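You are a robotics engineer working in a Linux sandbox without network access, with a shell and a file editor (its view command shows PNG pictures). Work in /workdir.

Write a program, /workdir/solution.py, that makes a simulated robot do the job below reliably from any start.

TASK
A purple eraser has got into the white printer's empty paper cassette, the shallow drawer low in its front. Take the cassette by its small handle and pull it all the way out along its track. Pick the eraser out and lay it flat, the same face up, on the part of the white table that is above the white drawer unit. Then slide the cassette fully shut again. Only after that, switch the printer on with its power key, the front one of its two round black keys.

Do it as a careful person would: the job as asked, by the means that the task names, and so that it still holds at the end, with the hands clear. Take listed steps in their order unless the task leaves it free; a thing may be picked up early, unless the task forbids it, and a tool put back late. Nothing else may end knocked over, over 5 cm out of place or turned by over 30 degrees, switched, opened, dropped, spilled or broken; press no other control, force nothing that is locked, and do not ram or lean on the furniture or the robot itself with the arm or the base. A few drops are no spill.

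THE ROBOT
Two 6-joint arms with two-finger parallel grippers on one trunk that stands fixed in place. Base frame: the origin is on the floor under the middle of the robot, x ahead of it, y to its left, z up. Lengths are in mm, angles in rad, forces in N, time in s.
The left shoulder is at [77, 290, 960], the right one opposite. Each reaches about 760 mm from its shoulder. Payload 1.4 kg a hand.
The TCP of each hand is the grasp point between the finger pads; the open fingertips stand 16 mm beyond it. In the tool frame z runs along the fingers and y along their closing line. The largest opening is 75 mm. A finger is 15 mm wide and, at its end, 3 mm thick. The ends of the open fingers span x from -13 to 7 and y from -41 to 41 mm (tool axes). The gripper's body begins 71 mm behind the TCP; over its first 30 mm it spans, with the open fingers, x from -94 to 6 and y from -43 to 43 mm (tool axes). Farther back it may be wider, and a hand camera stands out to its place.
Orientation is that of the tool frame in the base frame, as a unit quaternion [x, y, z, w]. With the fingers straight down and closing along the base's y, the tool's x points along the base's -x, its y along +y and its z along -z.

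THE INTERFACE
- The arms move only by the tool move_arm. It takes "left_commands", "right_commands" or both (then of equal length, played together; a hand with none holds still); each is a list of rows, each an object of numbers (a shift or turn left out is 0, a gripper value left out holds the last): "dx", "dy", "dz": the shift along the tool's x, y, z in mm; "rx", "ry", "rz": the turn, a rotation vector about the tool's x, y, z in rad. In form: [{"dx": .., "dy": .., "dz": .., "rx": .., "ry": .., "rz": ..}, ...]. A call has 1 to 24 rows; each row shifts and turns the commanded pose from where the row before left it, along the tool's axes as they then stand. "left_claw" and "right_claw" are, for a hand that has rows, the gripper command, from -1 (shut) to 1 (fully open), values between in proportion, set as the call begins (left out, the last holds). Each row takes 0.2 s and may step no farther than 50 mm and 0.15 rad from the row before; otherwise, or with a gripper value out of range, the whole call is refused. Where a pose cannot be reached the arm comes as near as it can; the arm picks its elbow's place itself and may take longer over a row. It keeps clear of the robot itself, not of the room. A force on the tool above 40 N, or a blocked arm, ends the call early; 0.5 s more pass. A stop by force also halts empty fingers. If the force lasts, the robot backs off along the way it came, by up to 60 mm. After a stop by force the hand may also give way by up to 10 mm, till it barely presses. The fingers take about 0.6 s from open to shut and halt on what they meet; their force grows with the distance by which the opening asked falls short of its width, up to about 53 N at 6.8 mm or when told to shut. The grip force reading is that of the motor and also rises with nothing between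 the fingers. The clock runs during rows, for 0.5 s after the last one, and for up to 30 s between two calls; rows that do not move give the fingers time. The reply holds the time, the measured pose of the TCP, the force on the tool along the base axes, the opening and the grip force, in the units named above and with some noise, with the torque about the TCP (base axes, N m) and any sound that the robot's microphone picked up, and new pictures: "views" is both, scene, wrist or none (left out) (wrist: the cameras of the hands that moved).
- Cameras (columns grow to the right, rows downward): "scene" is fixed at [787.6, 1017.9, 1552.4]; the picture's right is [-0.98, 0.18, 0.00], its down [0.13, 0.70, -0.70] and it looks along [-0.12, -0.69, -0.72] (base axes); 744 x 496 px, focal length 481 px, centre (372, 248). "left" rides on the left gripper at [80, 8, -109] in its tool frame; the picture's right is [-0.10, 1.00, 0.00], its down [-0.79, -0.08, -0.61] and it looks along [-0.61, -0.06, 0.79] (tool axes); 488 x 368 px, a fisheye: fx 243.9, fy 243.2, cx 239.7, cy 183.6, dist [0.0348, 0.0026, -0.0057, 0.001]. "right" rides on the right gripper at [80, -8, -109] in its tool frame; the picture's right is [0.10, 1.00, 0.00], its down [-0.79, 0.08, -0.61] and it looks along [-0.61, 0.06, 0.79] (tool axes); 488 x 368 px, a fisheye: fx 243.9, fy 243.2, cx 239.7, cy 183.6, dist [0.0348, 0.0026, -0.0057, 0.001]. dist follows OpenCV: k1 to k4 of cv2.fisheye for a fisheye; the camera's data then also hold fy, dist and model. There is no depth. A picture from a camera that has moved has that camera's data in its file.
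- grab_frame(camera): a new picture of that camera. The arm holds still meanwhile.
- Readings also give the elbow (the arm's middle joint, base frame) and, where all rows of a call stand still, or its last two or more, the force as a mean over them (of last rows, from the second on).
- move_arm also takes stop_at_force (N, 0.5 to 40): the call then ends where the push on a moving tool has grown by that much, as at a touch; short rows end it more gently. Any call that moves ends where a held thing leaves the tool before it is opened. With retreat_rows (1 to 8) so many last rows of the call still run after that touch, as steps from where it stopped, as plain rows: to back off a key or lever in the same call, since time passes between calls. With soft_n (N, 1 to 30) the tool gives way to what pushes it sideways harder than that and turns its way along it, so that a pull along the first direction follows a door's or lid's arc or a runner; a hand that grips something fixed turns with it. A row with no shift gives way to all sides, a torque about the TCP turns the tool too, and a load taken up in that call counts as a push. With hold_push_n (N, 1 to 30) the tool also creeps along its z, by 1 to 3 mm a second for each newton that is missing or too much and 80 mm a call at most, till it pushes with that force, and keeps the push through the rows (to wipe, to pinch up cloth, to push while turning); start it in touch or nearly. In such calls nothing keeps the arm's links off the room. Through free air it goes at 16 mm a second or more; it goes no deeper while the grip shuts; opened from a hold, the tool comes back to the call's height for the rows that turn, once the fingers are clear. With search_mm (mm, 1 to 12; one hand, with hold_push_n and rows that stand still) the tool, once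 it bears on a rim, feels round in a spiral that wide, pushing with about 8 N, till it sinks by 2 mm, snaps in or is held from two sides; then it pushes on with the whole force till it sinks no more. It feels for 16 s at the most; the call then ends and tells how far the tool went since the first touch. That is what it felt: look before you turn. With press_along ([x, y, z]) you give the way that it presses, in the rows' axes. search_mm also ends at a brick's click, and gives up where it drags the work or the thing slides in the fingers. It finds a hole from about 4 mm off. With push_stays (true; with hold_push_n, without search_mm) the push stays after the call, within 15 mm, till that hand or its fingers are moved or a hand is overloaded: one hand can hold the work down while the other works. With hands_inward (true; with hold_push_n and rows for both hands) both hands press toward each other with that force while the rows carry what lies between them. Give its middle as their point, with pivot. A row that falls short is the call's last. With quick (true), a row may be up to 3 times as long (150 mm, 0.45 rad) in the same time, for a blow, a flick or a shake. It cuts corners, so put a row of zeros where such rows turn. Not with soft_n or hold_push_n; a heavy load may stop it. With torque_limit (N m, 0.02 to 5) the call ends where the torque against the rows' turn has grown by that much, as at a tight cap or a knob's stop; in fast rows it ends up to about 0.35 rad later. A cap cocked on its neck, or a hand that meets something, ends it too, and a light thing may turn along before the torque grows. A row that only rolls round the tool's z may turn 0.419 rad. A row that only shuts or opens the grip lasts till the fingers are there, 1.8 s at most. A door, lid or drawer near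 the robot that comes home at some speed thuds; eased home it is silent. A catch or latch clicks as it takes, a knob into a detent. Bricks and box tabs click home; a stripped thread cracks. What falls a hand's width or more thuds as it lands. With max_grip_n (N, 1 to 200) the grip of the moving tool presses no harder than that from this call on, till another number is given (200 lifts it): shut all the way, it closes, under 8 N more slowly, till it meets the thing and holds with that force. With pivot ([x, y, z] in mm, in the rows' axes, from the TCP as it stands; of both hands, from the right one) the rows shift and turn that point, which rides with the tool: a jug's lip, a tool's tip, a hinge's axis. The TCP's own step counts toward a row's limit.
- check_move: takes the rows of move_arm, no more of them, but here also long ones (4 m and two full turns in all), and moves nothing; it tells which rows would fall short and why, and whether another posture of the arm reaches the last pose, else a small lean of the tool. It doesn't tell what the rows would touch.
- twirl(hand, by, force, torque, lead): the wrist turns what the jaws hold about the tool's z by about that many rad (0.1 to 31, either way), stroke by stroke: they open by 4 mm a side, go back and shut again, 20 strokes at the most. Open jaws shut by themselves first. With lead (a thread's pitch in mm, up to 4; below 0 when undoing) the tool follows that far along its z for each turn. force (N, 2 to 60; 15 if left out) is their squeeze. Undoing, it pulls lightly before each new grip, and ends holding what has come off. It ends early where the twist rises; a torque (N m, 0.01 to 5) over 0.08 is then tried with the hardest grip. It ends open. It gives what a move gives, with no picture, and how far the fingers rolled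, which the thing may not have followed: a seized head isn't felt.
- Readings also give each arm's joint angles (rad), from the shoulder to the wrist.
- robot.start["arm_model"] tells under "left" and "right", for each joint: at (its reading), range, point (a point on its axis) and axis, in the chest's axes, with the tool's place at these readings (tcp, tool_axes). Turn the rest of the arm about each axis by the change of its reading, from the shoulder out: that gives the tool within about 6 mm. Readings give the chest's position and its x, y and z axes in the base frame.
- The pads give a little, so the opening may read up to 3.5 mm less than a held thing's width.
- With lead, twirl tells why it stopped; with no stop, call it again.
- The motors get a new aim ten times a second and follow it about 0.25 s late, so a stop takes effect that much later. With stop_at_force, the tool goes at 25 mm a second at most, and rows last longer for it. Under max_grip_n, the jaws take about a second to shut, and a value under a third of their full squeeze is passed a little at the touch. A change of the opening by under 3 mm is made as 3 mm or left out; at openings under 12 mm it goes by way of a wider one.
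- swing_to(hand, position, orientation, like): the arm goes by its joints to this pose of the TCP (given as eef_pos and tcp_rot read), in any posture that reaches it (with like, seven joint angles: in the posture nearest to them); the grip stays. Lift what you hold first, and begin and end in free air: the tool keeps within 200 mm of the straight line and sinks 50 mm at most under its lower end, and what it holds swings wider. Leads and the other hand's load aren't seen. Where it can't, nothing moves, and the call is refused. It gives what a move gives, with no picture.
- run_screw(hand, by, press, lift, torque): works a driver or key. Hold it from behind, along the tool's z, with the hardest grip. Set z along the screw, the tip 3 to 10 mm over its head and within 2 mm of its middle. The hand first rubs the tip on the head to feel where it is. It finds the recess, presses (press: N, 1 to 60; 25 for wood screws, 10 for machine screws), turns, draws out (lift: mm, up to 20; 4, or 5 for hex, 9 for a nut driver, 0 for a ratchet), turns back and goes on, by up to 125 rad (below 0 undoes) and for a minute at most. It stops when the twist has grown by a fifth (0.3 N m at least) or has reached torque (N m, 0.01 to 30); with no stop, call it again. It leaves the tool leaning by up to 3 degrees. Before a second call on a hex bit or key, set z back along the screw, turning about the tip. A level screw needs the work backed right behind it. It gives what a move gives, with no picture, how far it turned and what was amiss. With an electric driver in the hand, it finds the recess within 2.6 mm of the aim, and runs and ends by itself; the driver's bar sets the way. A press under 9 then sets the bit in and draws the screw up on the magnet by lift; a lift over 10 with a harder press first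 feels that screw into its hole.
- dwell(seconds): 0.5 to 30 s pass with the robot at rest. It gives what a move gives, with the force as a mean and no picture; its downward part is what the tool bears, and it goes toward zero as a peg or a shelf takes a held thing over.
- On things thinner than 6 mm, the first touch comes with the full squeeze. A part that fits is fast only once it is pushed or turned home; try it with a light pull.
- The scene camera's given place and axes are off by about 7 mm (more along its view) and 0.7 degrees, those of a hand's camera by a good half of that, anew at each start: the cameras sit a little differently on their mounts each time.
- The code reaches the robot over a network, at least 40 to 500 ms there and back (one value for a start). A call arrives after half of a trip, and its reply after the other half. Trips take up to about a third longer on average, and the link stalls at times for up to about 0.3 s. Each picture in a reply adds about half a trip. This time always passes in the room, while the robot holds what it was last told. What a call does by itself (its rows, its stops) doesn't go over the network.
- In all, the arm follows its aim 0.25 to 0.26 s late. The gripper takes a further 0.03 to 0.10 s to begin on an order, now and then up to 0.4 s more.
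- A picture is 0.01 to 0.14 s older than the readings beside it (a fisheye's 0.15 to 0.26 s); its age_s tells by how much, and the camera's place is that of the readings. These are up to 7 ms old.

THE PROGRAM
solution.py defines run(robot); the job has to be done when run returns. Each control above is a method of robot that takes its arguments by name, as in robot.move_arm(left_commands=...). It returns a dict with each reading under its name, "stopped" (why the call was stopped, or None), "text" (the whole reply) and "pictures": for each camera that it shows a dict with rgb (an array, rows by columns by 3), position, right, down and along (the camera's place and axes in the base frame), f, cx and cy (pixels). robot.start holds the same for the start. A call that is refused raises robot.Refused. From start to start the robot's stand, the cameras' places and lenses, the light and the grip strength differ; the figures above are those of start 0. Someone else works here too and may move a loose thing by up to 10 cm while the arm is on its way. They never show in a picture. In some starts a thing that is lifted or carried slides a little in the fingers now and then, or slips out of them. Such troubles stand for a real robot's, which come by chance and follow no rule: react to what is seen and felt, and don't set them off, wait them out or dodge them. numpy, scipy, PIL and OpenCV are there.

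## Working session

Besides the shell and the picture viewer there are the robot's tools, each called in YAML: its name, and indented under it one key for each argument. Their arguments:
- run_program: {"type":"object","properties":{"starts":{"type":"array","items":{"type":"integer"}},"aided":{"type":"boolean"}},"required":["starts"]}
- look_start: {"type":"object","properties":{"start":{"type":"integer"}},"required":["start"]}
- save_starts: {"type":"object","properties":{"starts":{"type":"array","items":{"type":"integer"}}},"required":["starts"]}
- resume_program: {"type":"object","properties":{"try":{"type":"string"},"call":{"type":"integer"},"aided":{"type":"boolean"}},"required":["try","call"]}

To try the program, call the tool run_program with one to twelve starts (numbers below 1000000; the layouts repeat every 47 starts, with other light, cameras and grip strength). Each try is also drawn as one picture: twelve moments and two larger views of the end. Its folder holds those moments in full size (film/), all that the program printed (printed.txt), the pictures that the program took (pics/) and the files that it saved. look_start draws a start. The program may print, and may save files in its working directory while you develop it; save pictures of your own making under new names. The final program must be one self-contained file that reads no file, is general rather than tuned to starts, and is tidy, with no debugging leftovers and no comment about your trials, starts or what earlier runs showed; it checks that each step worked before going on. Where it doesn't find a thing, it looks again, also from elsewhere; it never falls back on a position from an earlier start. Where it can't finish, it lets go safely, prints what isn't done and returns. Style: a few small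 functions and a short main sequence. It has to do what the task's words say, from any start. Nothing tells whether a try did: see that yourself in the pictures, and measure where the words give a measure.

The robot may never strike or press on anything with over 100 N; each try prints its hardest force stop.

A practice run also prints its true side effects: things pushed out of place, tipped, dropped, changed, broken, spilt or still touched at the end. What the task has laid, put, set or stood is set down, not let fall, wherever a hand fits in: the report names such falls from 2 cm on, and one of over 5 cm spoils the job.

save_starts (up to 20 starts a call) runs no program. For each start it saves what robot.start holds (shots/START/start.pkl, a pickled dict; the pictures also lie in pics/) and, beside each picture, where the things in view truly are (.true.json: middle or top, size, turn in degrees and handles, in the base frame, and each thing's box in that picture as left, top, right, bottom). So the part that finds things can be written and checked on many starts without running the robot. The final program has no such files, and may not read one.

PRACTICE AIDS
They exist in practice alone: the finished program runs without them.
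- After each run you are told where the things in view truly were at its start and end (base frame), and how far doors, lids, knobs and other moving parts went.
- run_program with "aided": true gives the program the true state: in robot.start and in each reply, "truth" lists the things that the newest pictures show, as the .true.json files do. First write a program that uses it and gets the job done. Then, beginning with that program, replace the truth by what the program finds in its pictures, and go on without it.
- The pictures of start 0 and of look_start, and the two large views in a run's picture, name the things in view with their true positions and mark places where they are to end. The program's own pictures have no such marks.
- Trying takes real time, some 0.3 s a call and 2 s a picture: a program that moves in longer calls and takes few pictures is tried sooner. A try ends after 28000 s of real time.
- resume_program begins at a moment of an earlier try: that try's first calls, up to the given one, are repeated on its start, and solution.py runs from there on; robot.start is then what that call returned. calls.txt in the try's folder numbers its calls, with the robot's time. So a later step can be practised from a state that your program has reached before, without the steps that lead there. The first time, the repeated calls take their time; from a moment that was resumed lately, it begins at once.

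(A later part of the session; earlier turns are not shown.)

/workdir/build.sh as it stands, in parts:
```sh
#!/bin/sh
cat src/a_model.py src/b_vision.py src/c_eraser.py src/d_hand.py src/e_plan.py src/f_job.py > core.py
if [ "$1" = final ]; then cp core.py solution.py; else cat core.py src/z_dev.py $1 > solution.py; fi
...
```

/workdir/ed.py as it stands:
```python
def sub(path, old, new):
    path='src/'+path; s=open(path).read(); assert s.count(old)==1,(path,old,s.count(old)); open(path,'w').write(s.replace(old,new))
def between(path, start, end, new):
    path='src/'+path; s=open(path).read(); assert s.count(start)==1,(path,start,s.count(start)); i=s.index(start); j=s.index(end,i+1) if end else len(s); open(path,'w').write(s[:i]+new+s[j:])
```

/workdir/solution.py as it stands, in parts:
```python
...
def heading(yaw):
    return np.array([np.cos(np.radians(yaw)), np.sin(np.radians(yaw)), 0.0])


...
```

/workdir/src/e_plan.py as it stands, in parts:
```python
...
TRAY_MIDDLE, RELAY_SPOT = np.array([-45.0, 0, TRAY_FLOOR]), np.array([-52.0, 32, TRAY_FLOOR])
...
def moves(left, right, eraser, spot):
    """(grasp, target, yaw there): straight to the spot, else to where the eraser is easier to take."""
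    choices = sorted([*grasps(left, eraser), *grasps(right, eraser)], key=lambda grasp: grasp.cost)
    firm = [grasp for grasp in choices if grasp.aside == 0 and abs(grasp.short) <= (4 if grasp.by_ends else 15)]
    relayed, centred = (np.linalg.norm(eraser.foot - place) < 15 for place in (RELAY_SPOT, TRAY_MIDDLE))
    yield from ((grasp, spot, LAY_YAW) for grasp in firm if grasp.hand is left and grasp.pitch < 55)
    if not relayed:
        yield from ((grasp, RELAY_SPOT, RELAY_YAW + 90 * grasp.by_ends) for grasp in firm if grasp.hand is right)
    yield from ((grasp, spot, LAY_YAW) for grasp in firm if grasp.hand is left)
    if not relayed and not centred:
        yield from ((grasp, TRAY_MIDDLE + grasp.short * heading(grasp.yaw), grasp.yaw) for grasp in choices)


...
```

```bash
cd /workdir && cat src/f_job.py
```

```text
# ---------------------------------------------------------------- the job

HANDLE_AXES = attitude(45, 0, 90)
SURVEYS = [((440, -60, 935), attitude(40, 0, 85)), ((420, -20, 950), attitude(25)),
           ((420, -170, 950), attitude(25)), ((380, 30, 980), attitude(30, 15, 85)),
           ((380, -220, 980), attitude(30, 0, 85))]
OTHER_STANDPOINTS = np.array([(0, 0, 0), (-20, 15, 15), (-15, -20, 30), (-40, 0, 45)])


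class Job:
    """The steps of the job. Each checks its result and raises Trouble where it can't be had."""

    def __init__(self, robot):
        self.left, self.right = Hand(robot, "left"), Hand(robot, "right")
        self.slide, self.table, self.unit_y, self.spot, self.tried = 0.0, TableMap(), None, None, []

    def views(self, hand, position, axes, **options):
        """Views of the desk from that pose and, as more are wanted, from others near by."""
        for offset in OTHER_STANDPOINTS:
            hand.move(position + offset, axes, **options)
            view = hand.look(self.slide)
            if view.located:
                yield view

    def look_from(self, hand, position, axes, **options):
        for view in self.views(hand, position, axes, **options):
            return view
        raise Trouble(f"the {hand.side} camera can't make out the printer")

    def park(self, hand):
        hand.rise_to(880)
        home = np.array([330, 300 * hand.outward, 960]) + hand.error[:3]
        hand.move(home, attitude(15), opening=75)

    def find_printer(self):
        self.left.calibrate()
        self.park(self.left)
        self.right.calibrate()
        for position, axes in SURVEYS:
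            self.right.move(position + self.right.error[:3], axes)
            view = self.right.look(self.slide)
            if view.located:
                self.left.error[:2], self.slide = view.x[:2], view.x[6]
                return self.park(self.right)
        raise Trouble("the printer was not found")

    def find_unit(self):
        for y in (380, 480, 260):
            for view in self.views(self.left, np.array([-260, y, 950]), attitude(20, -10)):
                self.unit_y = find_drawer_unit(view)
                if self.unit_y is not None:
                    return
        raise Trouble("the drawer unit was not found")

    def find_spot(self):
        """Choose a bare place over the drawer unit that is open toward the table's front."""
        places = [np.array([x, self.unit_y + y, TABLE_TOP]) for x in (-5, 10, 25) for y in range(-160, 161, 10)]

        def room(place):
            return self.table.room(place, np.r_[LANE_X, place[1:]])

        for count, y in enumerate((60, -20, -100, 20, -60, 100), 1):
            self.table.add(self.look_from(self.left, np.array([-95, self.unit_y + y, 905]), attitude(35, -5)))
            self.spot = max(places, key=lambda place: min(room(place), 50) - 0.02 * place[1] - 0.2 * abs(place[0] - 10))
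            if count >= 3 and room(self.spot) > 50 - 3 * count:
                return
        raise Trouble("there is no bare place on the table above the drawer unit")

    def look_at_handle(self, back):
        position = HANDLE - self.slide * X - back * HANDLE_AXES[:, 2]
        self.slide = self.look_from(self.right, position, HANDLE_AXES, opening=19).x[6].clip(0, TRAVEL)

    def take_handle(self):
        self.look_at_handle(45)
        for back in (32, 20, 12, 6):
            self.right.move(HANDLE - self.slide * X - back * HANDLE_AXES[:, 2], HANDLE_AXES, step=6)
        self.right.grip(0)
        if not 2.5 < self.right.opening < 9:
            raise Trouble("the handle was missed")

    def run_cassette(self, goal):
        """With the handle held, draw the cassette along its track till it meets the stop.

        One step that gets nowhere shows the outer stop, once the joints' play is taken up; the catch needs several.
        """
        hand, length = self.right, abs(goal - self.slide)
        way, start, origin = X * np.sign(self.slide - goal), self.right.position, self.slide
        gone, idle = 0.0, 0
        try:
            hand.shift(way * max(length - 6, 0), step=9)
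            for _ in range(12):
                before = (hand.position - start) @ way
                hand.shift(4 * way, step=2)
                gone = (hand.position - start) @ way
                idle = idle + 1 if gone - before < 1.2 and gone > length - 3 else 0
                home = hand.clicked if goal == 0 else idle > 0 and gone > 2
                if home or idle > 3 or hand.opening < 2.5 or gone > length + 3:
                    break
            hand.shift(-3 * way)
        finally:
            self.slide = np.clip(origin - (hand.position - start)[0], 0, TRAVEL)

    def set_cassette(self, goal):
        """Slide the cassette by its handle till a picture shows it that far out."""
        hand = self.right
        self.park(self.left)
        hand.move(HANDLE - self.slide * X + [-90, 0, 130], HANDLE_AXES)
        self.look_at_handle(90)
        for _ in range(4):
            with suppress(Trouble):
                self.take_handle()
                self.run_cassette(goal)
            hand.grip(19)
            hand.shift(-25 * HANDLE_AXES[:, 2], step=8)
            self.look_at_handle(70)
            if abs(self.slide - goal) < 2:
                return self.park(hand)
        raise Trouble(f"the cassette stands {abs(self.slide - goal):.0f} mm short of its stop")

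    def sightings(self, near):
        """The eraser as seen from one standpoint after another, first from the one nearest to that place."""
        stands = [((-120, 90, 905), -45), ((-110, 230, 900), -25), ((-90, self.spot[1] - 40, 900), -5)]
        stands.sort(key=lambda stand: abs(stand[0][1] - near[1]))
        for offset, (position, yaw) in product(OTHER_STANDPOINTS, stands):
            view = self.look_from(self.left, position + offset, attitude(38, yaw), opening=75)
            self.slide = min(view.x[6], TRAVEL)
            eraser = find_eraser(view)
            if eraser:
                yield eraser

    def pick(self, grasp, eraser):
        """Check from close by that the eraser still lies there, then grip it."""
        hand, back = grasp.hand, grasp.run_up
        hand.move(*hand.raised(*grasp.taking(eraser.foot, back), 120), opening=grasp.opening)
        hand.move(*hand.raised(*grasp.taking(eraser.foot, back), 62), step=20)
        now = find_eraser(hand.look(self.slide))
        if not now or np.linalg.norm(now.foot - eraser.foot) > 8 or abs(heading(now.yaw) @ heading(eraser.yaw)) < 0.98:
            raise Trouble("the eraser has been moved")
        (start, axes), (position, _) = grasp.taking(now.foot, back), grasp.taking(now.foot)
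        hand.hover(start, axes)
        try:
            for place in np.linspace(start, position, 4) if back > 2 else []:
                hand.move(place + Z, axes, step=4)
            hand.sink_to(position[2])
            if np.linalg.norm(hand.position - position) > 6:
                raise Trouble("the fingers don't get down beside the eraser")
            hand.grip(0, 30)
        finally:
            hand.shift(start - position + 0.25 * back * Z, step=5)

    def swing_out(self, eraser):
        """Turn an eraser that lies too far in or too near a wall, so that the fingers fit round its end."""
        hand, (axes, path) = self.right, plan_swing(eraser)
        hand.move(*hand.raised(path[0], axes, 120), opening=0)
        self.look_from(hand, *hand.raised(path[0], axes, 62), step=20)
        hand.hover(path[0], axes)
        try:
            for place in path:
                hand.move(place, axes, step=4)
        finally:
            hand.shift(-15 * axes[:, 0] - 15 * axes[:, 2], step=5)

    def route(self, source, target, yaw):
        """Feet and yaws along which the eraser is carried: low along the table's front, if that is bare."""
        over_rim = TRAY_RIM + 12
        if target[2] == TRAY_FLOOR:
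            return [(np.r_[target[:2], over_rim], yaw)]
        first, last = np.array([LANE_X, max(source[1], 135), over_rim]), np.r_[LANE_X, target[1:]]
        height = TABLE_TOP + (18 if self.table.room(first, last) > 15 else 100)
        route = [(first, LANE_YAW)] if source[1] < 135 else []
        for y in np.linspace(first[1], last[1], 2 + int(abs(last[1] - first[1]) / 90))[1:]:
            route.append((np.array([LANE_X, y, height]), np.interp(y - last[1], (-200, 0), (LANE_YAW, yaw))))
        return route + [(target + 18 * Z, yaw)]

    def carry(self, grasp, source, target, yaw):
        """Draw the held eraser clear of the printer, lift it and bring it to just over the target."""
        hand = grasp.hand
        for _ in range(3):
            if grasp.overhang(hand.position) > 2:
                hand.shift(-grasp.overhang(hand.position) * X, step=5)
        lift = TRAY_RIM + 12 if source[1] < PRINTER_END else TABLE_TOP + 18
        hand.rise_to(grasp.taking(np.r_[source[:2], lift])[0][2])
        for waypoint in self.route(source, target, yaw):
            if abs(hand.opening - grasp.width) > 8:
                raise Trouble("the eraser is not in the hand")
            hand.glide(*grasp.holding(*waypoint))
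        hand.hover(*grasp.holding(target, yaw))

    def let_go(self, hand):
        """Set down what the fingers hold, open them and rise."""
        if hand.opening > 8 and hand.reply[hand.side + "_grip_force"] > 8:
            with suppress(Trouble):
                hand.sink_to(TABLE_TOP - 5, gentle=True)
            hand.grip(min(hand.opening + 16, 75))
        hand.rise_to(880)

    def lies_on_spot(self, eraser):
        x, y, z = eraser.foot
        return z == TABLE_TOP and x > TABLE_FRONT + 56 and abs(y - self.unit_y) < UNIT_WIDTH / 2 - 50

    def try_moving(self, eraser):
        """Take the eraser to the spot, or at least to where it is easier to take; gives where the hand let go."""
        failed = [grasp for grasp, foot in self.tried if np.linalg.norm(foot - eraser.foot) < 6]
        move = plan_move(self.left, self.right, eraser, self.spot, self.slide, failed)
        if not move and (eraser.foot[2] != TRAY_FLOOR or eraser.foot[0] < TRAY_MIDDLE[0]):
            raise Trouble("no hand can get a grip on the eraser where it lies")
        hand = move[0].hand if move else self.right
        if hand is self.right:
            self.park(self.left)
        with suppress(Trouble):
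            if move:
                self.tried.append((move[0], eraser.foot))
                self.pick(move[0], eraser)
                self.carry(move[0], eraser.foot, *move[1:])
            else:
                self.swing_out(eraser)
        self.let_go(hand)
        position = hand.position
        if hand is self.right:
            self.park(hand)
        return position

    def move_eraser(self):
        """Look, act on what is seen, and look again, till the eraser lies over the drawer unit."""
        near, lettered = HANDLE, False
        for _ in range(14):
            sightings = self.sightings(near)
            eraser = next(sightings, None)
            if eraser and self.lies_on_spot(eraser):
                if lettered and not eraser.lettered and not any(again.lettered for again in sightings):
                    raise Trouble("the eraser has turned over")
                return
            if self.slide < TRAVEL - 10:
                self.set_cassette(TRAVEL)
            elif eraser:
                near, lettered = self.try_moving(eraser), lettered or eraser.lettered
            else:
                raise Trouble("the eraser is nowhere to be seen lying flat")
        raise Trouble("the eraser could not be laid on the table")

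    def switch_on(self):
        """Press the power key till the display is lit. The key toggles, so each press ends at its click."""
        hand, (position, axes) = plan_press(self.left, self.right)
        self.look_from(hand, position + [-80, 0, 90], axes, opening=0)
        above = hand.raised(position, axes, 55)
        blank = display_tone(self.look_from(hand, *above, step=20))
        for _ in range(5):
            with suppress(Trouble):
                hand.hover(position, axes)
                hand.sink_to(position[2] - 10, press=90, gentle=True)
            hand.rise_to(position[2] + 40)
            if abs(display_tone(self.look_from(hand, *above, step=20)) - blank) > 0.045:
                return self.park(hand)
        raise Trouble("the display stays blank")

    def withdraw(self):
        for hand in (self.left, self.right):
            with suppress(Trouble):
                self.let_go(hand)
                self.park(hand)


def run(robot):
    job = Job(robot)
    steps = [("find the printer", job.find_printer),
             ("find the drawer unit", job.find_unit),
             ("find a place for the eraser", job.find_spot),
             ("pull the cassette out", lambda: job.set_cassette(TRAVEL)),
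             ("lay the eraser on the table", job.move_eraser),
             ("shut the cassette", lambda: job.set_cassette(0.0)),
             ("switch the printer on", job.switch_on)]
    for number, (_, step) in enumerate(steps):
        try:
            step()
        except Trouble as trouble:
            job.withdraw()
            print(f"Stopped because {trouble}. Not done:", ", ".join(name for name, _ in steps[number:]))
            return
```

```bash
cd /workdir && cat src/a_model.py src/d_hand.py; cat t_cov2.py
```

```text
"""Take the eraser out of the printer's cassette, shut the cassette and switch the printer on.

Places are given in the desk frame: the base frame's axes and heights, with x and y counted from
the handle of the shut cassette. Each hand finds that frame by fitting the edges of the printer
and the table to its camera's pictures, which also takes out the error of its own readings.
"""
from collections import namedtuple
from contextlib import suppress
from itertools import product

import cv2
import numpy as np
from scipy.spatial.transform import Rotation


class Trouble(Exception):
    """A step could not be done."""


def unit(v):
    v = np.asarray(v, float)
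    return v / np.maximum(np.linalg.norm(v, axis=-1, keepdims=True), 1e-9)


def turn(rotvec):
    return Rotation.from_rotvec(rotvec).as_matrix()


def turn_between(first, second):
    """Rotation vector, in outer axes, that takes the first set of axes to the second."""
    return Rotation.from_matrix(second @ first.T).as_rotvec()


def attitude(pitch, yaw=0, roll=0):
    """Tool axes: fingers raised by pitch from straight down, heading yaw, rolled (degrees)."""
    return Rotation.from_euler("ZYZ", [yaw, 180 - pitch, roll], degrees=True).as_matrix()


def heading(yaw):
    return np.array([np.cos(np.radians(yaw)), np.sin(np.radians(yaw)), 0.0])


# ---------------------------------------------------------------- shapes of the things (mm)

X, Y, Z = np.eye(3)
TABLE_TOP, TABLE_FRONT = 757.0, -78.5
HANDLE, TRAVEL = np.array([0.0, 0.0, 776.0]), 125.0
TRAY_FLOOR, TRAY_RIM, TRAY_SIDE = 769.0, 783.5, 75.5
POWER_KEY, PRINT_KEY = np.array([58.0, 108.0, 819.0]), np.array([98.0, 108.0, 833.0])
DISPLAY = np.array([148.0, 108.3, 847.7])
KEY_UP, KEY_RADIUS, KEY_HEIGHT = unit([-0.33, 0, 0.944]), 9.5, 3.3
ERASER_LENGTH, ERASER_WIDTH, ERASER_HEIGHT = 62.0, 22.0, 12.0
SLEEVE_LENGTH, SLEEVE_OFFSET = 38.0, 10.8

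DARK, BLUE, GREEN, PURPLE = range(4)
ANYWHERE, OVER_TABLE, OVER_FLOOR = range(3)
EDGE = np.dtype([("at", float, 3), ("along", float, 3), ("facing", float, 3),
                 ("tone", int), ("slides", float), ("shown", int)])


def line(a, b, tone=DARK, facing=(0, 0, 0), slides=0, shown=ANYWHERE, count=None):
    """Sample points of an edge that has more of its tone on the left, going from a to b."""
    a, b = np.array(a, float), np.array(b, float)
    count = count or int(np.clip(1.6 * np.linalg.norm(b - a) ** 0.5, 3, 60))
    return np.array([(a + (b - a) * (i + 0.5) / count, unit(b - a), facing, tone, slides, shown)
                     for i in range(count)], EDGE)


def key_outline(top):
    """The far half of a black key's top rim and the near half of its foot."""
    angles = np.arange(16) * np.pi / 8
    outward = np.outer(np.cos(angles), np.cross(Y, KEY_UP)) + np.outer(np.sin(angles), Y)
    return np.array([(top + KEY_RADIUS * o - drop * KEY_UP, np.cross(KEY_UP, o), side * o, DARK, 0, ANYWHERE)
                     for o in outward for drop, side in ((0, -1), (KEY_HEIGHT, 1))], EDGE)


DESK_EDGES = np.concatenate([
    # table: front edge and middle leg
    line((TABLE_FRONT, -560, 741.5), (TABLE_FRONT, 700, 741.5), DARK, -X),
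    line((-55.4, 14.8, 730), (-55.4, 14.8, 200), DARK, -X),
    line((-55.4, 32.9, 200), (-55.4, 32.9, 730), DARK, -X),
    # printer: slot, lid, key panel, display and keys
    line((22.8, 80, 790), (22.8, -270, 790), DARK, -X),
    line((23.1, 80.9, 806.5), (219.1, 80.9, 875), DARK, Y),
    line((223.8, -350, 881), (223.8, 78, 881), BLUE, KEY_UP),
    line((159, -355.6, 859.8), (21, -355.6, 811.8), DARK, KEY_UP),
    line((219.6, 83.8, 870.2), (25.6, 83.8, 803.2), DARK, Y),
    line((222.3, 88, 870.7), (222.3, 128, 870.7), BLUE, KEY_UP),
    line((23, 86, 762.5), (23, 128, 762.5), DARK, -X),
    line((141.5, 88.5, 845.1), (153.5, 88.5, 849.3), GREEN, KEY_UP),
    line((155.1, 89, 850.7), (155.1, 128, 850.7), GREEN, KEY_UP),
    line((153.4, 127.7, 849.6), (141.4, 127.7, 845.4), GREEN, KEY_UP),
    line((141.2, 128, 845.3), (141.2, 89, 845.3), GREEN, KEY_UP),
    key_outline(POWER_KEY),
    key_outline(PRINT_KEY),
    # cassette's handle: bluer than the table, paler than the floor
    line((2.4, -29, 778.2), (2.4, 29, 778.2), BLUE, -X, 1, OVER_TABLE),
    line((-2.2, 29, 773.8), (-2.2, -29, 773.8), BLUE, -X, 1, OVER_TABLE),
    line((2.4, 29, 778.2), (2.4, -29, 778.2), DARK, -X, 1, OVER_FLOOR),
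    line((-2.2, -29, 773.8), (-2.2, 29, 773.8), DARK, -X, 1, OVER_FLOOR),
    # cassette's front panel and left wall
    line((17.8, 77, 783.5), (17.8, -77, 783.5), DARK, Z, 1),
    line((16.8, -77, 765.9), (16.8, 77, 765.9), DARK, -X, 1),
    line((24.9, 77, 783.5), (24.9, -77, 783.5), DARK, Z, 1),
    line((16.4, -78.4, 782), (16.4, -78.4, 766), DARK, -X, 1),
    line((17.6, 79.9, 766), (17.6, 79.9, 782), DARK, -X, 1),
    line((30, 79.3, 766.3), (140, 79.3, 766.3), DARK, Y, 1),
])


UNIT_WIDTH = 474.0
UNIT_EDGES = np.concatenate([
    line((-95, UNIT_WIDTH / 2, 300), (-95, UNIT_WIDTH / 2, 670)),
    line((-90, UNIT_WIDTH / 2, 680), (-30, UNIT_WIDTH / 2, 680)),
    line((-30, -UNIT_WIDTH / 2, 680), (-90, -UNIT_WIDTH / 2, 680)),
    line((-95, -UNIT_WIDTH / 2, 670), (-95, -UNIT_WIDTH / 2, 300)),
])


def sleeve_half():
    """One end and one long side of the eraser's purple sleeve, about the middle of its foot."""
    a, b = np.array([(-SLEEVE_LENGTH, -ERASER_WIDTH, 0), (SLEEVE_LENGTH, -ERASER_WIDTH, 0)]) / 2
    top = Z * ERASER_HEIGHT
    return np.concatenate([line(b + top, top - a, PURPLE, count=7), line(a + top, b + top, PURPLE, Y, count=10),
                           line(a, b, PURPLE, -Y, count=10), line(b, b + top, PURPLE, -Y, count=4),
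                           line(a + top, a, PURPLE, -Y, count=4)])


def placed(edges, position, yaw=0):
    """The edges turned by yaw about z and moved to that position."""
    moved, axes = edges.copy(), turn(Z * np.radians(yaw))
    for field in ("at", "along", "facing"):
        moved[field] = edges[field] @ axes.T
    moved["at"] += position
    return moved


SLEEVE_EDGES = np.concatenate([sleeve_half(), placed(sleeve_half(), 0, 180)])


def box(low, high, *more_faces):
    """A convex solid as rows of outward normal and distance."""
    faces = np.c_[np.vstack([np.eye(3), -np.eye(3)]), np.r_[high, np.negative(low)]]
    return np.vstack([faces, *more_faces])


SLOPE = KEY_UP @ [22.7, 0, 800.6]
TABLE = box((TABLE_FRONT, -700, 741), (280, 900, TABLE_TOP))
PRINTER = [box((22.5, -355, TABLE_TOP), (223, 132, 900), np.r_[KEY_UP, SLOPE]),
           box((21, -355, 800), (223, 80, 900), np.r_[KEY_UP, SLOPE + 11])]
LID_LIP = box((13, -225, 798), (23, -48, 812))
OVER_SLOT = [PRINTER[1], LID_LIP, box((22.5, -355, 786), (223, 132, 800))]


def cassette_block(slide):
    return box((17 - slide, -79, 765), (160 - slide, 79, 783))


def cassette_walls(slide):
    return [box((-3 - slide, -79, 765), (28 - slide, 79, TRAY_RIM)),
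            box((17 - slide, TRAY_SIDE, 765), (45, 80, TRAY_RIM)),
            box((17 - slide, -80, 765), (45, -TRAY_SIDE, TRAY_RIM))]


def distance(points, solids):
    """How far each point lies, at the least, outside all the solids."""
    return np.min([(points @ s[:, :3].T - s[:, 3]).max(-1) for s in solids], axis=0)


def hidden(eye, points, solids, margin):
    """Which points have a solid, shrunk by the margin, between them and the eye."""
    blocked = np.zeros(len(points), bool)
    for faces in solids:
        rate = (points - eye) @ faces[:, :3].T
        t = (faces[:, 3] - margin - faces[:, :3] @ eye) / np.where(np.abs(rate) < 1e-9, 1e-9, rate)
        blocked |= np.where(rate < 0, t, 0).max(1) < np.where(rate >= 0, t, 1).min(1).clip(max=1)
    return blocked


def finger_edges(opening):
    """Outline of the open fingers as their camera sees it, in the tool frame."""
    outline = [((7.8, 21.2, -51.1), (7.8, 6.25, -15.1), 10), ((7.8, 6.25, -15.1), (7.4, 1.7, 11.9), 10),
               ((7.4, 1.2, 11.9), (7.4, 0.5, 11.9), 3), ((-10, 0, 10.9), (-45.6, 0.6, -39), 10)]
    lines = []
    for (a, b, count), side in product(outline, (1, -1)):
        ends = (np.array([a, b]) + Y * opening / 2) * [1, side, 1]
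        lines.append(line(*ends[::side], count=count))
    return np.concatenate(lines)


# ---------------------------------------------------------------- moving

SHOULDER, ELBOW, SHOULDER_PLAY = 1, 3, 16.0


def arm_posture(model, angles):
    """TCP, tool axes, and a point and the axis of each joint, in the chest's axes."""
    axes, origin, points, hinges = np.eye(3), np.zeros(3), [], []
    turns = turn(unit(model["axis"]) * (angles - model["at"])[:, None])
    for point, hinge, turned in zip(np.array(model["point"]), model["axis"], turns):
        points.append(origin + axes @ point)
        hinges.append(axes @ hinge)
        axes = axes @ turned
        origin = points[-1] - axes @ point
    return origin + axes @ model["tcp"], axes @ np.transpose(model["tool_axes"]), np.array(points), np.array(hinges)


class Hand:
    """One arm, moved in the desk frame.

    The joints trail, so each move goes by what is still missing. The shoulder has the most play,
    so the hand comes down on a thing by that joint alone, turning it one way only.
    """

    def __init__(self, robot, side):
        self.robot, self.side, self.reply = robot, side, robot.start
        self.outward = 1 if side == "left" else -1
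        self.model, self.chest = robot.start["arm_model"][side], np.transpose(robot.start["chest axes"])
        self.error, self.was_sinking = np.zeros(6), True
        shot, (position, axes) = robot.start["pictures"][side], self.read_pose()
        self.mount = ((shot["position"] - position) @ axes,
                      axes.T @ np.transpose([shot["right"], shot["down"], shot["along"]]))

    @property
    def opening(self):
        return self.reply[self.side + "_gripper_width"]

    @property
    def angles(self):
        return np.array(self.reply[self.side + "_joint angles"])

    @property
    def clicked(self):
        return "click" in str(self.reply.get("heard"))

    def read_pose(self):
        return (np.array(self.reply[self.side + "_eef_pos"], float),
                Rotation.from_quat(self.reply[self.side + "_tcp_rot"]).as_matrix())

    @property
    def position(self):
        return self.read_pose()[0] + self.error[:3]

    @property
    def axes(self):
        return turn(self.error[3:]) @ self.read_pose()[1]

    def angles_for(self, position, axes):
        """The joint angles that come nearest to a pose."""
        position = (position - self.error[:3] - self.robot.start["chest position"]) @ self.chest
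        axes = self.chest.T @ turn(-self.error[3:]) @ axes
        angles, (low, high) = np.array(self.model["at"]), np.transpose(self.model["range"])
        for _ in range(20):
            tcp, tool, points, hinges = arm_posture(self.model, angles)
            miss = np.r_[position - tcp, 200 * turn_between(tool, axes)]
            if np.linalg.norm(miss) < 0.3:
                return angles, True
            rates = np.c_[np.cross(hinges, tcp - points), 200 * hinges]
            change = np.linalg.solve(rates @ rates.T + 50 * np.eye(len(angles)), rates @ miss)
            angles = (angles + change / max(1, np.abs(change).max() / 0.4)).clip(low, high)
        return angles, False

    def bend(self, position, axes):
        """The elbow's angle at a pose, 0 where that is out of reach."""
        angles, reached = self.angles_for(position, axes)
        return angles[ELBOW] * reached

    def raised(self, position, axes, by):
        """That pose, swung about the shoulder till it is so much higher."""
        tcp, _, points, hinges = arm_posture(self.model, self.angles_for(position, axes)[0])
        arm, hinge = self.chest @ (tcp - points[SHOULDER]), self.chest @ hinges[SHOULDER]
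        swing = hinge * by / np.cross(hinge, arm)[2]
        return position + turn(swing) @ arm - arm, turn(turn(self.error[3:]) @ swing) @ axes

    def send(self, rows, opening=None, **options):
        if opening is not None:
            options[self.side + "_claw"] = min(opening / 37.5 - 1, 1.0)
        before = self.angles[SHOULDER]
        try:
            self.reply = self.robot.move_arm(**{self.side + "_commands": rows}, **options)
        except self.robot.Refused as refusal:
            raise Trouble(f"a move of the {self.side} arm was refused: {refusal}") from refusal
        if abs(self.angles[SHOULDER] - before) > 0.006:
            self.was_sinking = self.angles[SHOULDER] > before
        if self.reply["stopped"]:
            raise Trouble(f"the {self.side} arm was stopped: {self.reply['stopped']}")

    def shift(self, by, rotvec=np.zeros(3), step=45, **options):
        """Shift and turn along a straight line."""
        count = int(max(1, np.ceil(np.linalg.norm(by) / step), np.ceil(np.linalg.norm(rotvec) / 0.12)))
        ahead, each = by @ self.read_pose()[1] / count, rotvec @ self.axes / count
        rows = [dict(zip(("dx", "dy", "dz", "rx", "ry", "rz"), map(float, [*ahead @ turn(i * each), *each])))
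                for i in range(count)]
        for first in range(0, count, 24):
            self.send(rows[first:first + 24], **options)

    def move(self, position, axes, **options):
        self.shift(position - self.position, turn_between(self.axes, axes), **options)

    def grip(self, opening, force=200):
        self.send([{"dx": 0.0}] * 5, opening, max_grip_n=force)

    def rise(self, by, step=10):
        self.move(*self.raised(self.position, self.axes, by), step=step)

    def rise_to(self, level):
        for _ in range(5):
            if self.position[2] < level - 3:
                self.rise(level - self.position[2])

    def glide(self, position, axes):
        """Move there without dipping on the way."""
        if self.was_sinking and self.angles_for(position, axes)[0][SHOULDER] < self.angles[SHOULDER] - 0.01:
            self.rise(SHOULDER_PLAY)
        self.move(position, axes, step=15)

    def sink_to(self, level, press=8.0, gentle=False):
        """Sink to that level, to a click, or till so many mm of command go into pressing; True at the level."""
        lost = -SHOULDER_PLAY * (1 if self.was_sinking else 3)
        while lost < press and self.position[2] > level + 0.8:
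            before = self.position[2]
            by = min(before - level, 3 if gentle else max(0.6 * (before - level), 3))
            self.rise(-by, step=8)
            if self.clicked:
                return False
            gone = before - self.position[2]
            lost = 0 if gone > max(0.6 * by, 1.5) else lost + max(by - gone, 0.5)
        return lost < press

    def line_up(self, position, axes):
        """Get to where sinking leads to that pose."""
        for _ in range(6):
            height = self.position[2] - position[2]
            if np.linalg.norm(self.raised(position, axes, height)[0] - self.position) < 1.3:
                return
            self.move(*self.raised(position, axes, max(height, 24)), step=10)

    def hover(self, position, axes):
        """Come down from above till just over that pose."""
        for height in (28, 8):
            self.line_up(position, axes)
            self.sink_to(position[2] + height)
        if self.position[2] > position[2] + 18:
            raise Trouble(f"the {self.side} hand meets something on its way down")

    def picture(self):
        self.send([{"dx": 0.0}], views="wrist")
        return Picture(self.reply["pictures"][self.side])

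    def calibrate(self):
        """Find how the camera sits on the hand, holding the open fingers against various backgrounds."""
        fits = []
        for pitch, yaw in ((50, 0), (55, 15), (40, -10), (62, -10), (20, 0)):
            self.move(np.array([430, 200 * self.outward, 970]), attitude(pitch, yaw), opening=75)
            fits.append(fit_mount(self.picture(), self.mount, self.opening))
            if fits[-1].share > 0.85:
                break
        if best(fits).share < 0.6:
            raise Trouble(f"the {self.side} camera can't make out its fingers")
        self.mount = best(fits).x

    def look(self, slide):
        """Take a picture and place it and the hand in the desk frame, by the readings if it shows too little."""
        view = View(self.picture(), self.read_pose(), self.mount, self.opening, np.r_[self.error, slide])
        view.locate()
        self.error = view.x[:6]
        return view
import pickle,time,sys,numpy as np,importlib
from multiprocessing import Pool
import os
os.environ['OMP_NUM_THREADS']='1'
st=pickle.load(open('shots/1/start.pkl','rb'))
class R: start=st
LAY=[(666,-83),(616,-83),(566,-133),(666,-133),(616,-133)]
def one(a):
    mod,H,yaw,x,y=a
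    c=importlib.import_module(mod)
    l,r=c.Hand(R,'left'),c.Hand(R,'right')
    for h in (l,r): h.error=np.r_[-H[0],-H[1],0,0,0,0.]
    spot=np.array([10,555,c.TABLE_TOP]); t=time.process_time()
    m=c.plan_move(l,r,c.Eraser(np.array([x,y,c.TRAY_FLOOR]),yaw,True),spot,125,*([] if "v26" in mod else [[]]))
    t=time.process_time()-t
    if not m: return '-',t
    g,t_,_=m
    tn="S" if t_ is spot else "R" if t_ is c.RELAY_SPOT else "M"
    return f"{tn}{g.hand.side[0]}{'E' if g.by_ends else 'W'}p{g.pitch}y{g.yaw:.0f}s{g.short}a{g.aside}",t
if __name__=='__main__':
  yaw=float(sys.argv[1]); mods=sys.argv[3].split(',')
  ey=31*abs(np.sin(np.radians(yaw)))+11*abs(np.cos(np.radians(yaw)))
  xs=(32,22,12,2,-8,-18,-28); ys=(74-ey,33,20,-20,-30,-36,ey-74)
  with Pool(int(os.cpu_count())) as p:
    for H in [LAY[int(i)] for i in sys.argv[2]]:
      for mod in mods:
        res=p.map(one,[(mod,H,yaw,x,y) for x in xs for y in ys],1)
        print(H,yaw,mod,'max time',round(max(t for _,t in res)))
        for i,x in enumerate(xs): print('%4.0f'%x,*[s.ljust(18) for s,_ in res[i*len(ys):(i+1)*len(ys)]])
```

```bash
cd /workdir && ./build.sh final && cp solution.py solution_v28.py && rm -rf src_v28 && cp -r src src_v28 && python - <<'E'
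from ed import sub
sub('e_plan.py','''        yield from ((grasp, TRAY_MIDDLE + grasp.short * heading(grasp.yaw), grasp.yaw) for grasp in choices)
''','''        yield from ((grasp, TRAY_MIDDLE + min(grasp.short, 10) * heading(grasp.yaw), grasp.yaw) for grasp in choices)
''')
E
./build.sh final && awk 'length>120' solution.py; nproc; (time timeout 560 python t_cov2.py 0 0 solution_v28,core) 2>&1 | tail -24
```

```text
1106 solution.py
1106 solution.py
2
(666, -83) 0.0 solution_v28 max time 7
  32 -                  MrWp54y0s22a0      MrWp51y0s22a0      MrWp45y0s22a0      MrWp57y0s22a0      MrWp57y0s22a0      -                 
  22 -                  MrWp51y0s15a0      MrWp51y0s15a0      MrWp45y0s15a0      MrWp51y0s15a0      MrWp51y0s15a0      -                 
  12 -                  SlWp60y-15s15a0    SlWp60y-30s15a0    MrWp48y0s0a0       MrWp57y-5s0a0      MrWp57y-5s0a0      -                 
   2 -                  SlWp60y-20s0a0     SlWp60y-15s15a0    MrWp45y0s0a0       MrWp42y0s0a0       MrWp42y0s0a0       -                 
  -8 -                  SlWp54y-15s15a0    SlWp60y-20s0a0     MrWp42y0s0a0       MrWp42y0s0a0       MrWp39y0s0a0       -                 
 -18 -                  SlWp54y-25s0a0     SlWp54y-15s15a0    SlWp60y-25s15a0    MrWp39y0s0a0       MrWp39y0s0a0       -                 
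 -28 -                  SlWp54y-15s0a0     SlWp54y-20s0a0     SlWp60y-15s15a0    SlWp60y-25s15a0    SlWp60y-30s15a0    -                 
(666, -83) 0.0 core max time 7
  32 -                  MrWp54y0s22a0      MrWp51y0s22a0      MrWp45y0s22a0      MrWp57y0s22a0      MrWp57y0s22a0      -                 
  22 -                  MrWp51y0s15a0      MrWp51y0s15a0      MrWp45y0s15a0      MrWp51y0s15a0      MrWp51y0s15a0      -                 
  12 -                  SlWp60y-15s15a0    SlWp60y-30s15a0    MrWp48y0s0a0       MrWp57y-5s0a0      MrWp57y-5s0a0      -                 
   2 -                  SlWp60y-20s0a0     SlWp60y-15s15a0    MrWp45y0s0a0       MrWp42y0s0a0       MrWp42y0s0a0       -                 
  -8 -                  SlWp54y-15s15a0    SlWp60y-20s0a0     MrWp42y0s0a0       MrWp42y0s0a0       MrWp39y0s0a0       -                 
 -18 -                  SlWp54y-25s0a0     SlWp54y-15s15a0    SlWp60y-25s15a0    MrWp39y0s0a0       MrWp39y0s0a0       -                 
 -28 -                  SlWp54y-15s0a0     SlWp54y-20s0a0     SlWp60y-15s15a0    SlWp60y-25s15a0    SlWp60y-30s15a0    -                 

real	2m53.834s
user	5m28.791s
sys	0m0.193s
```

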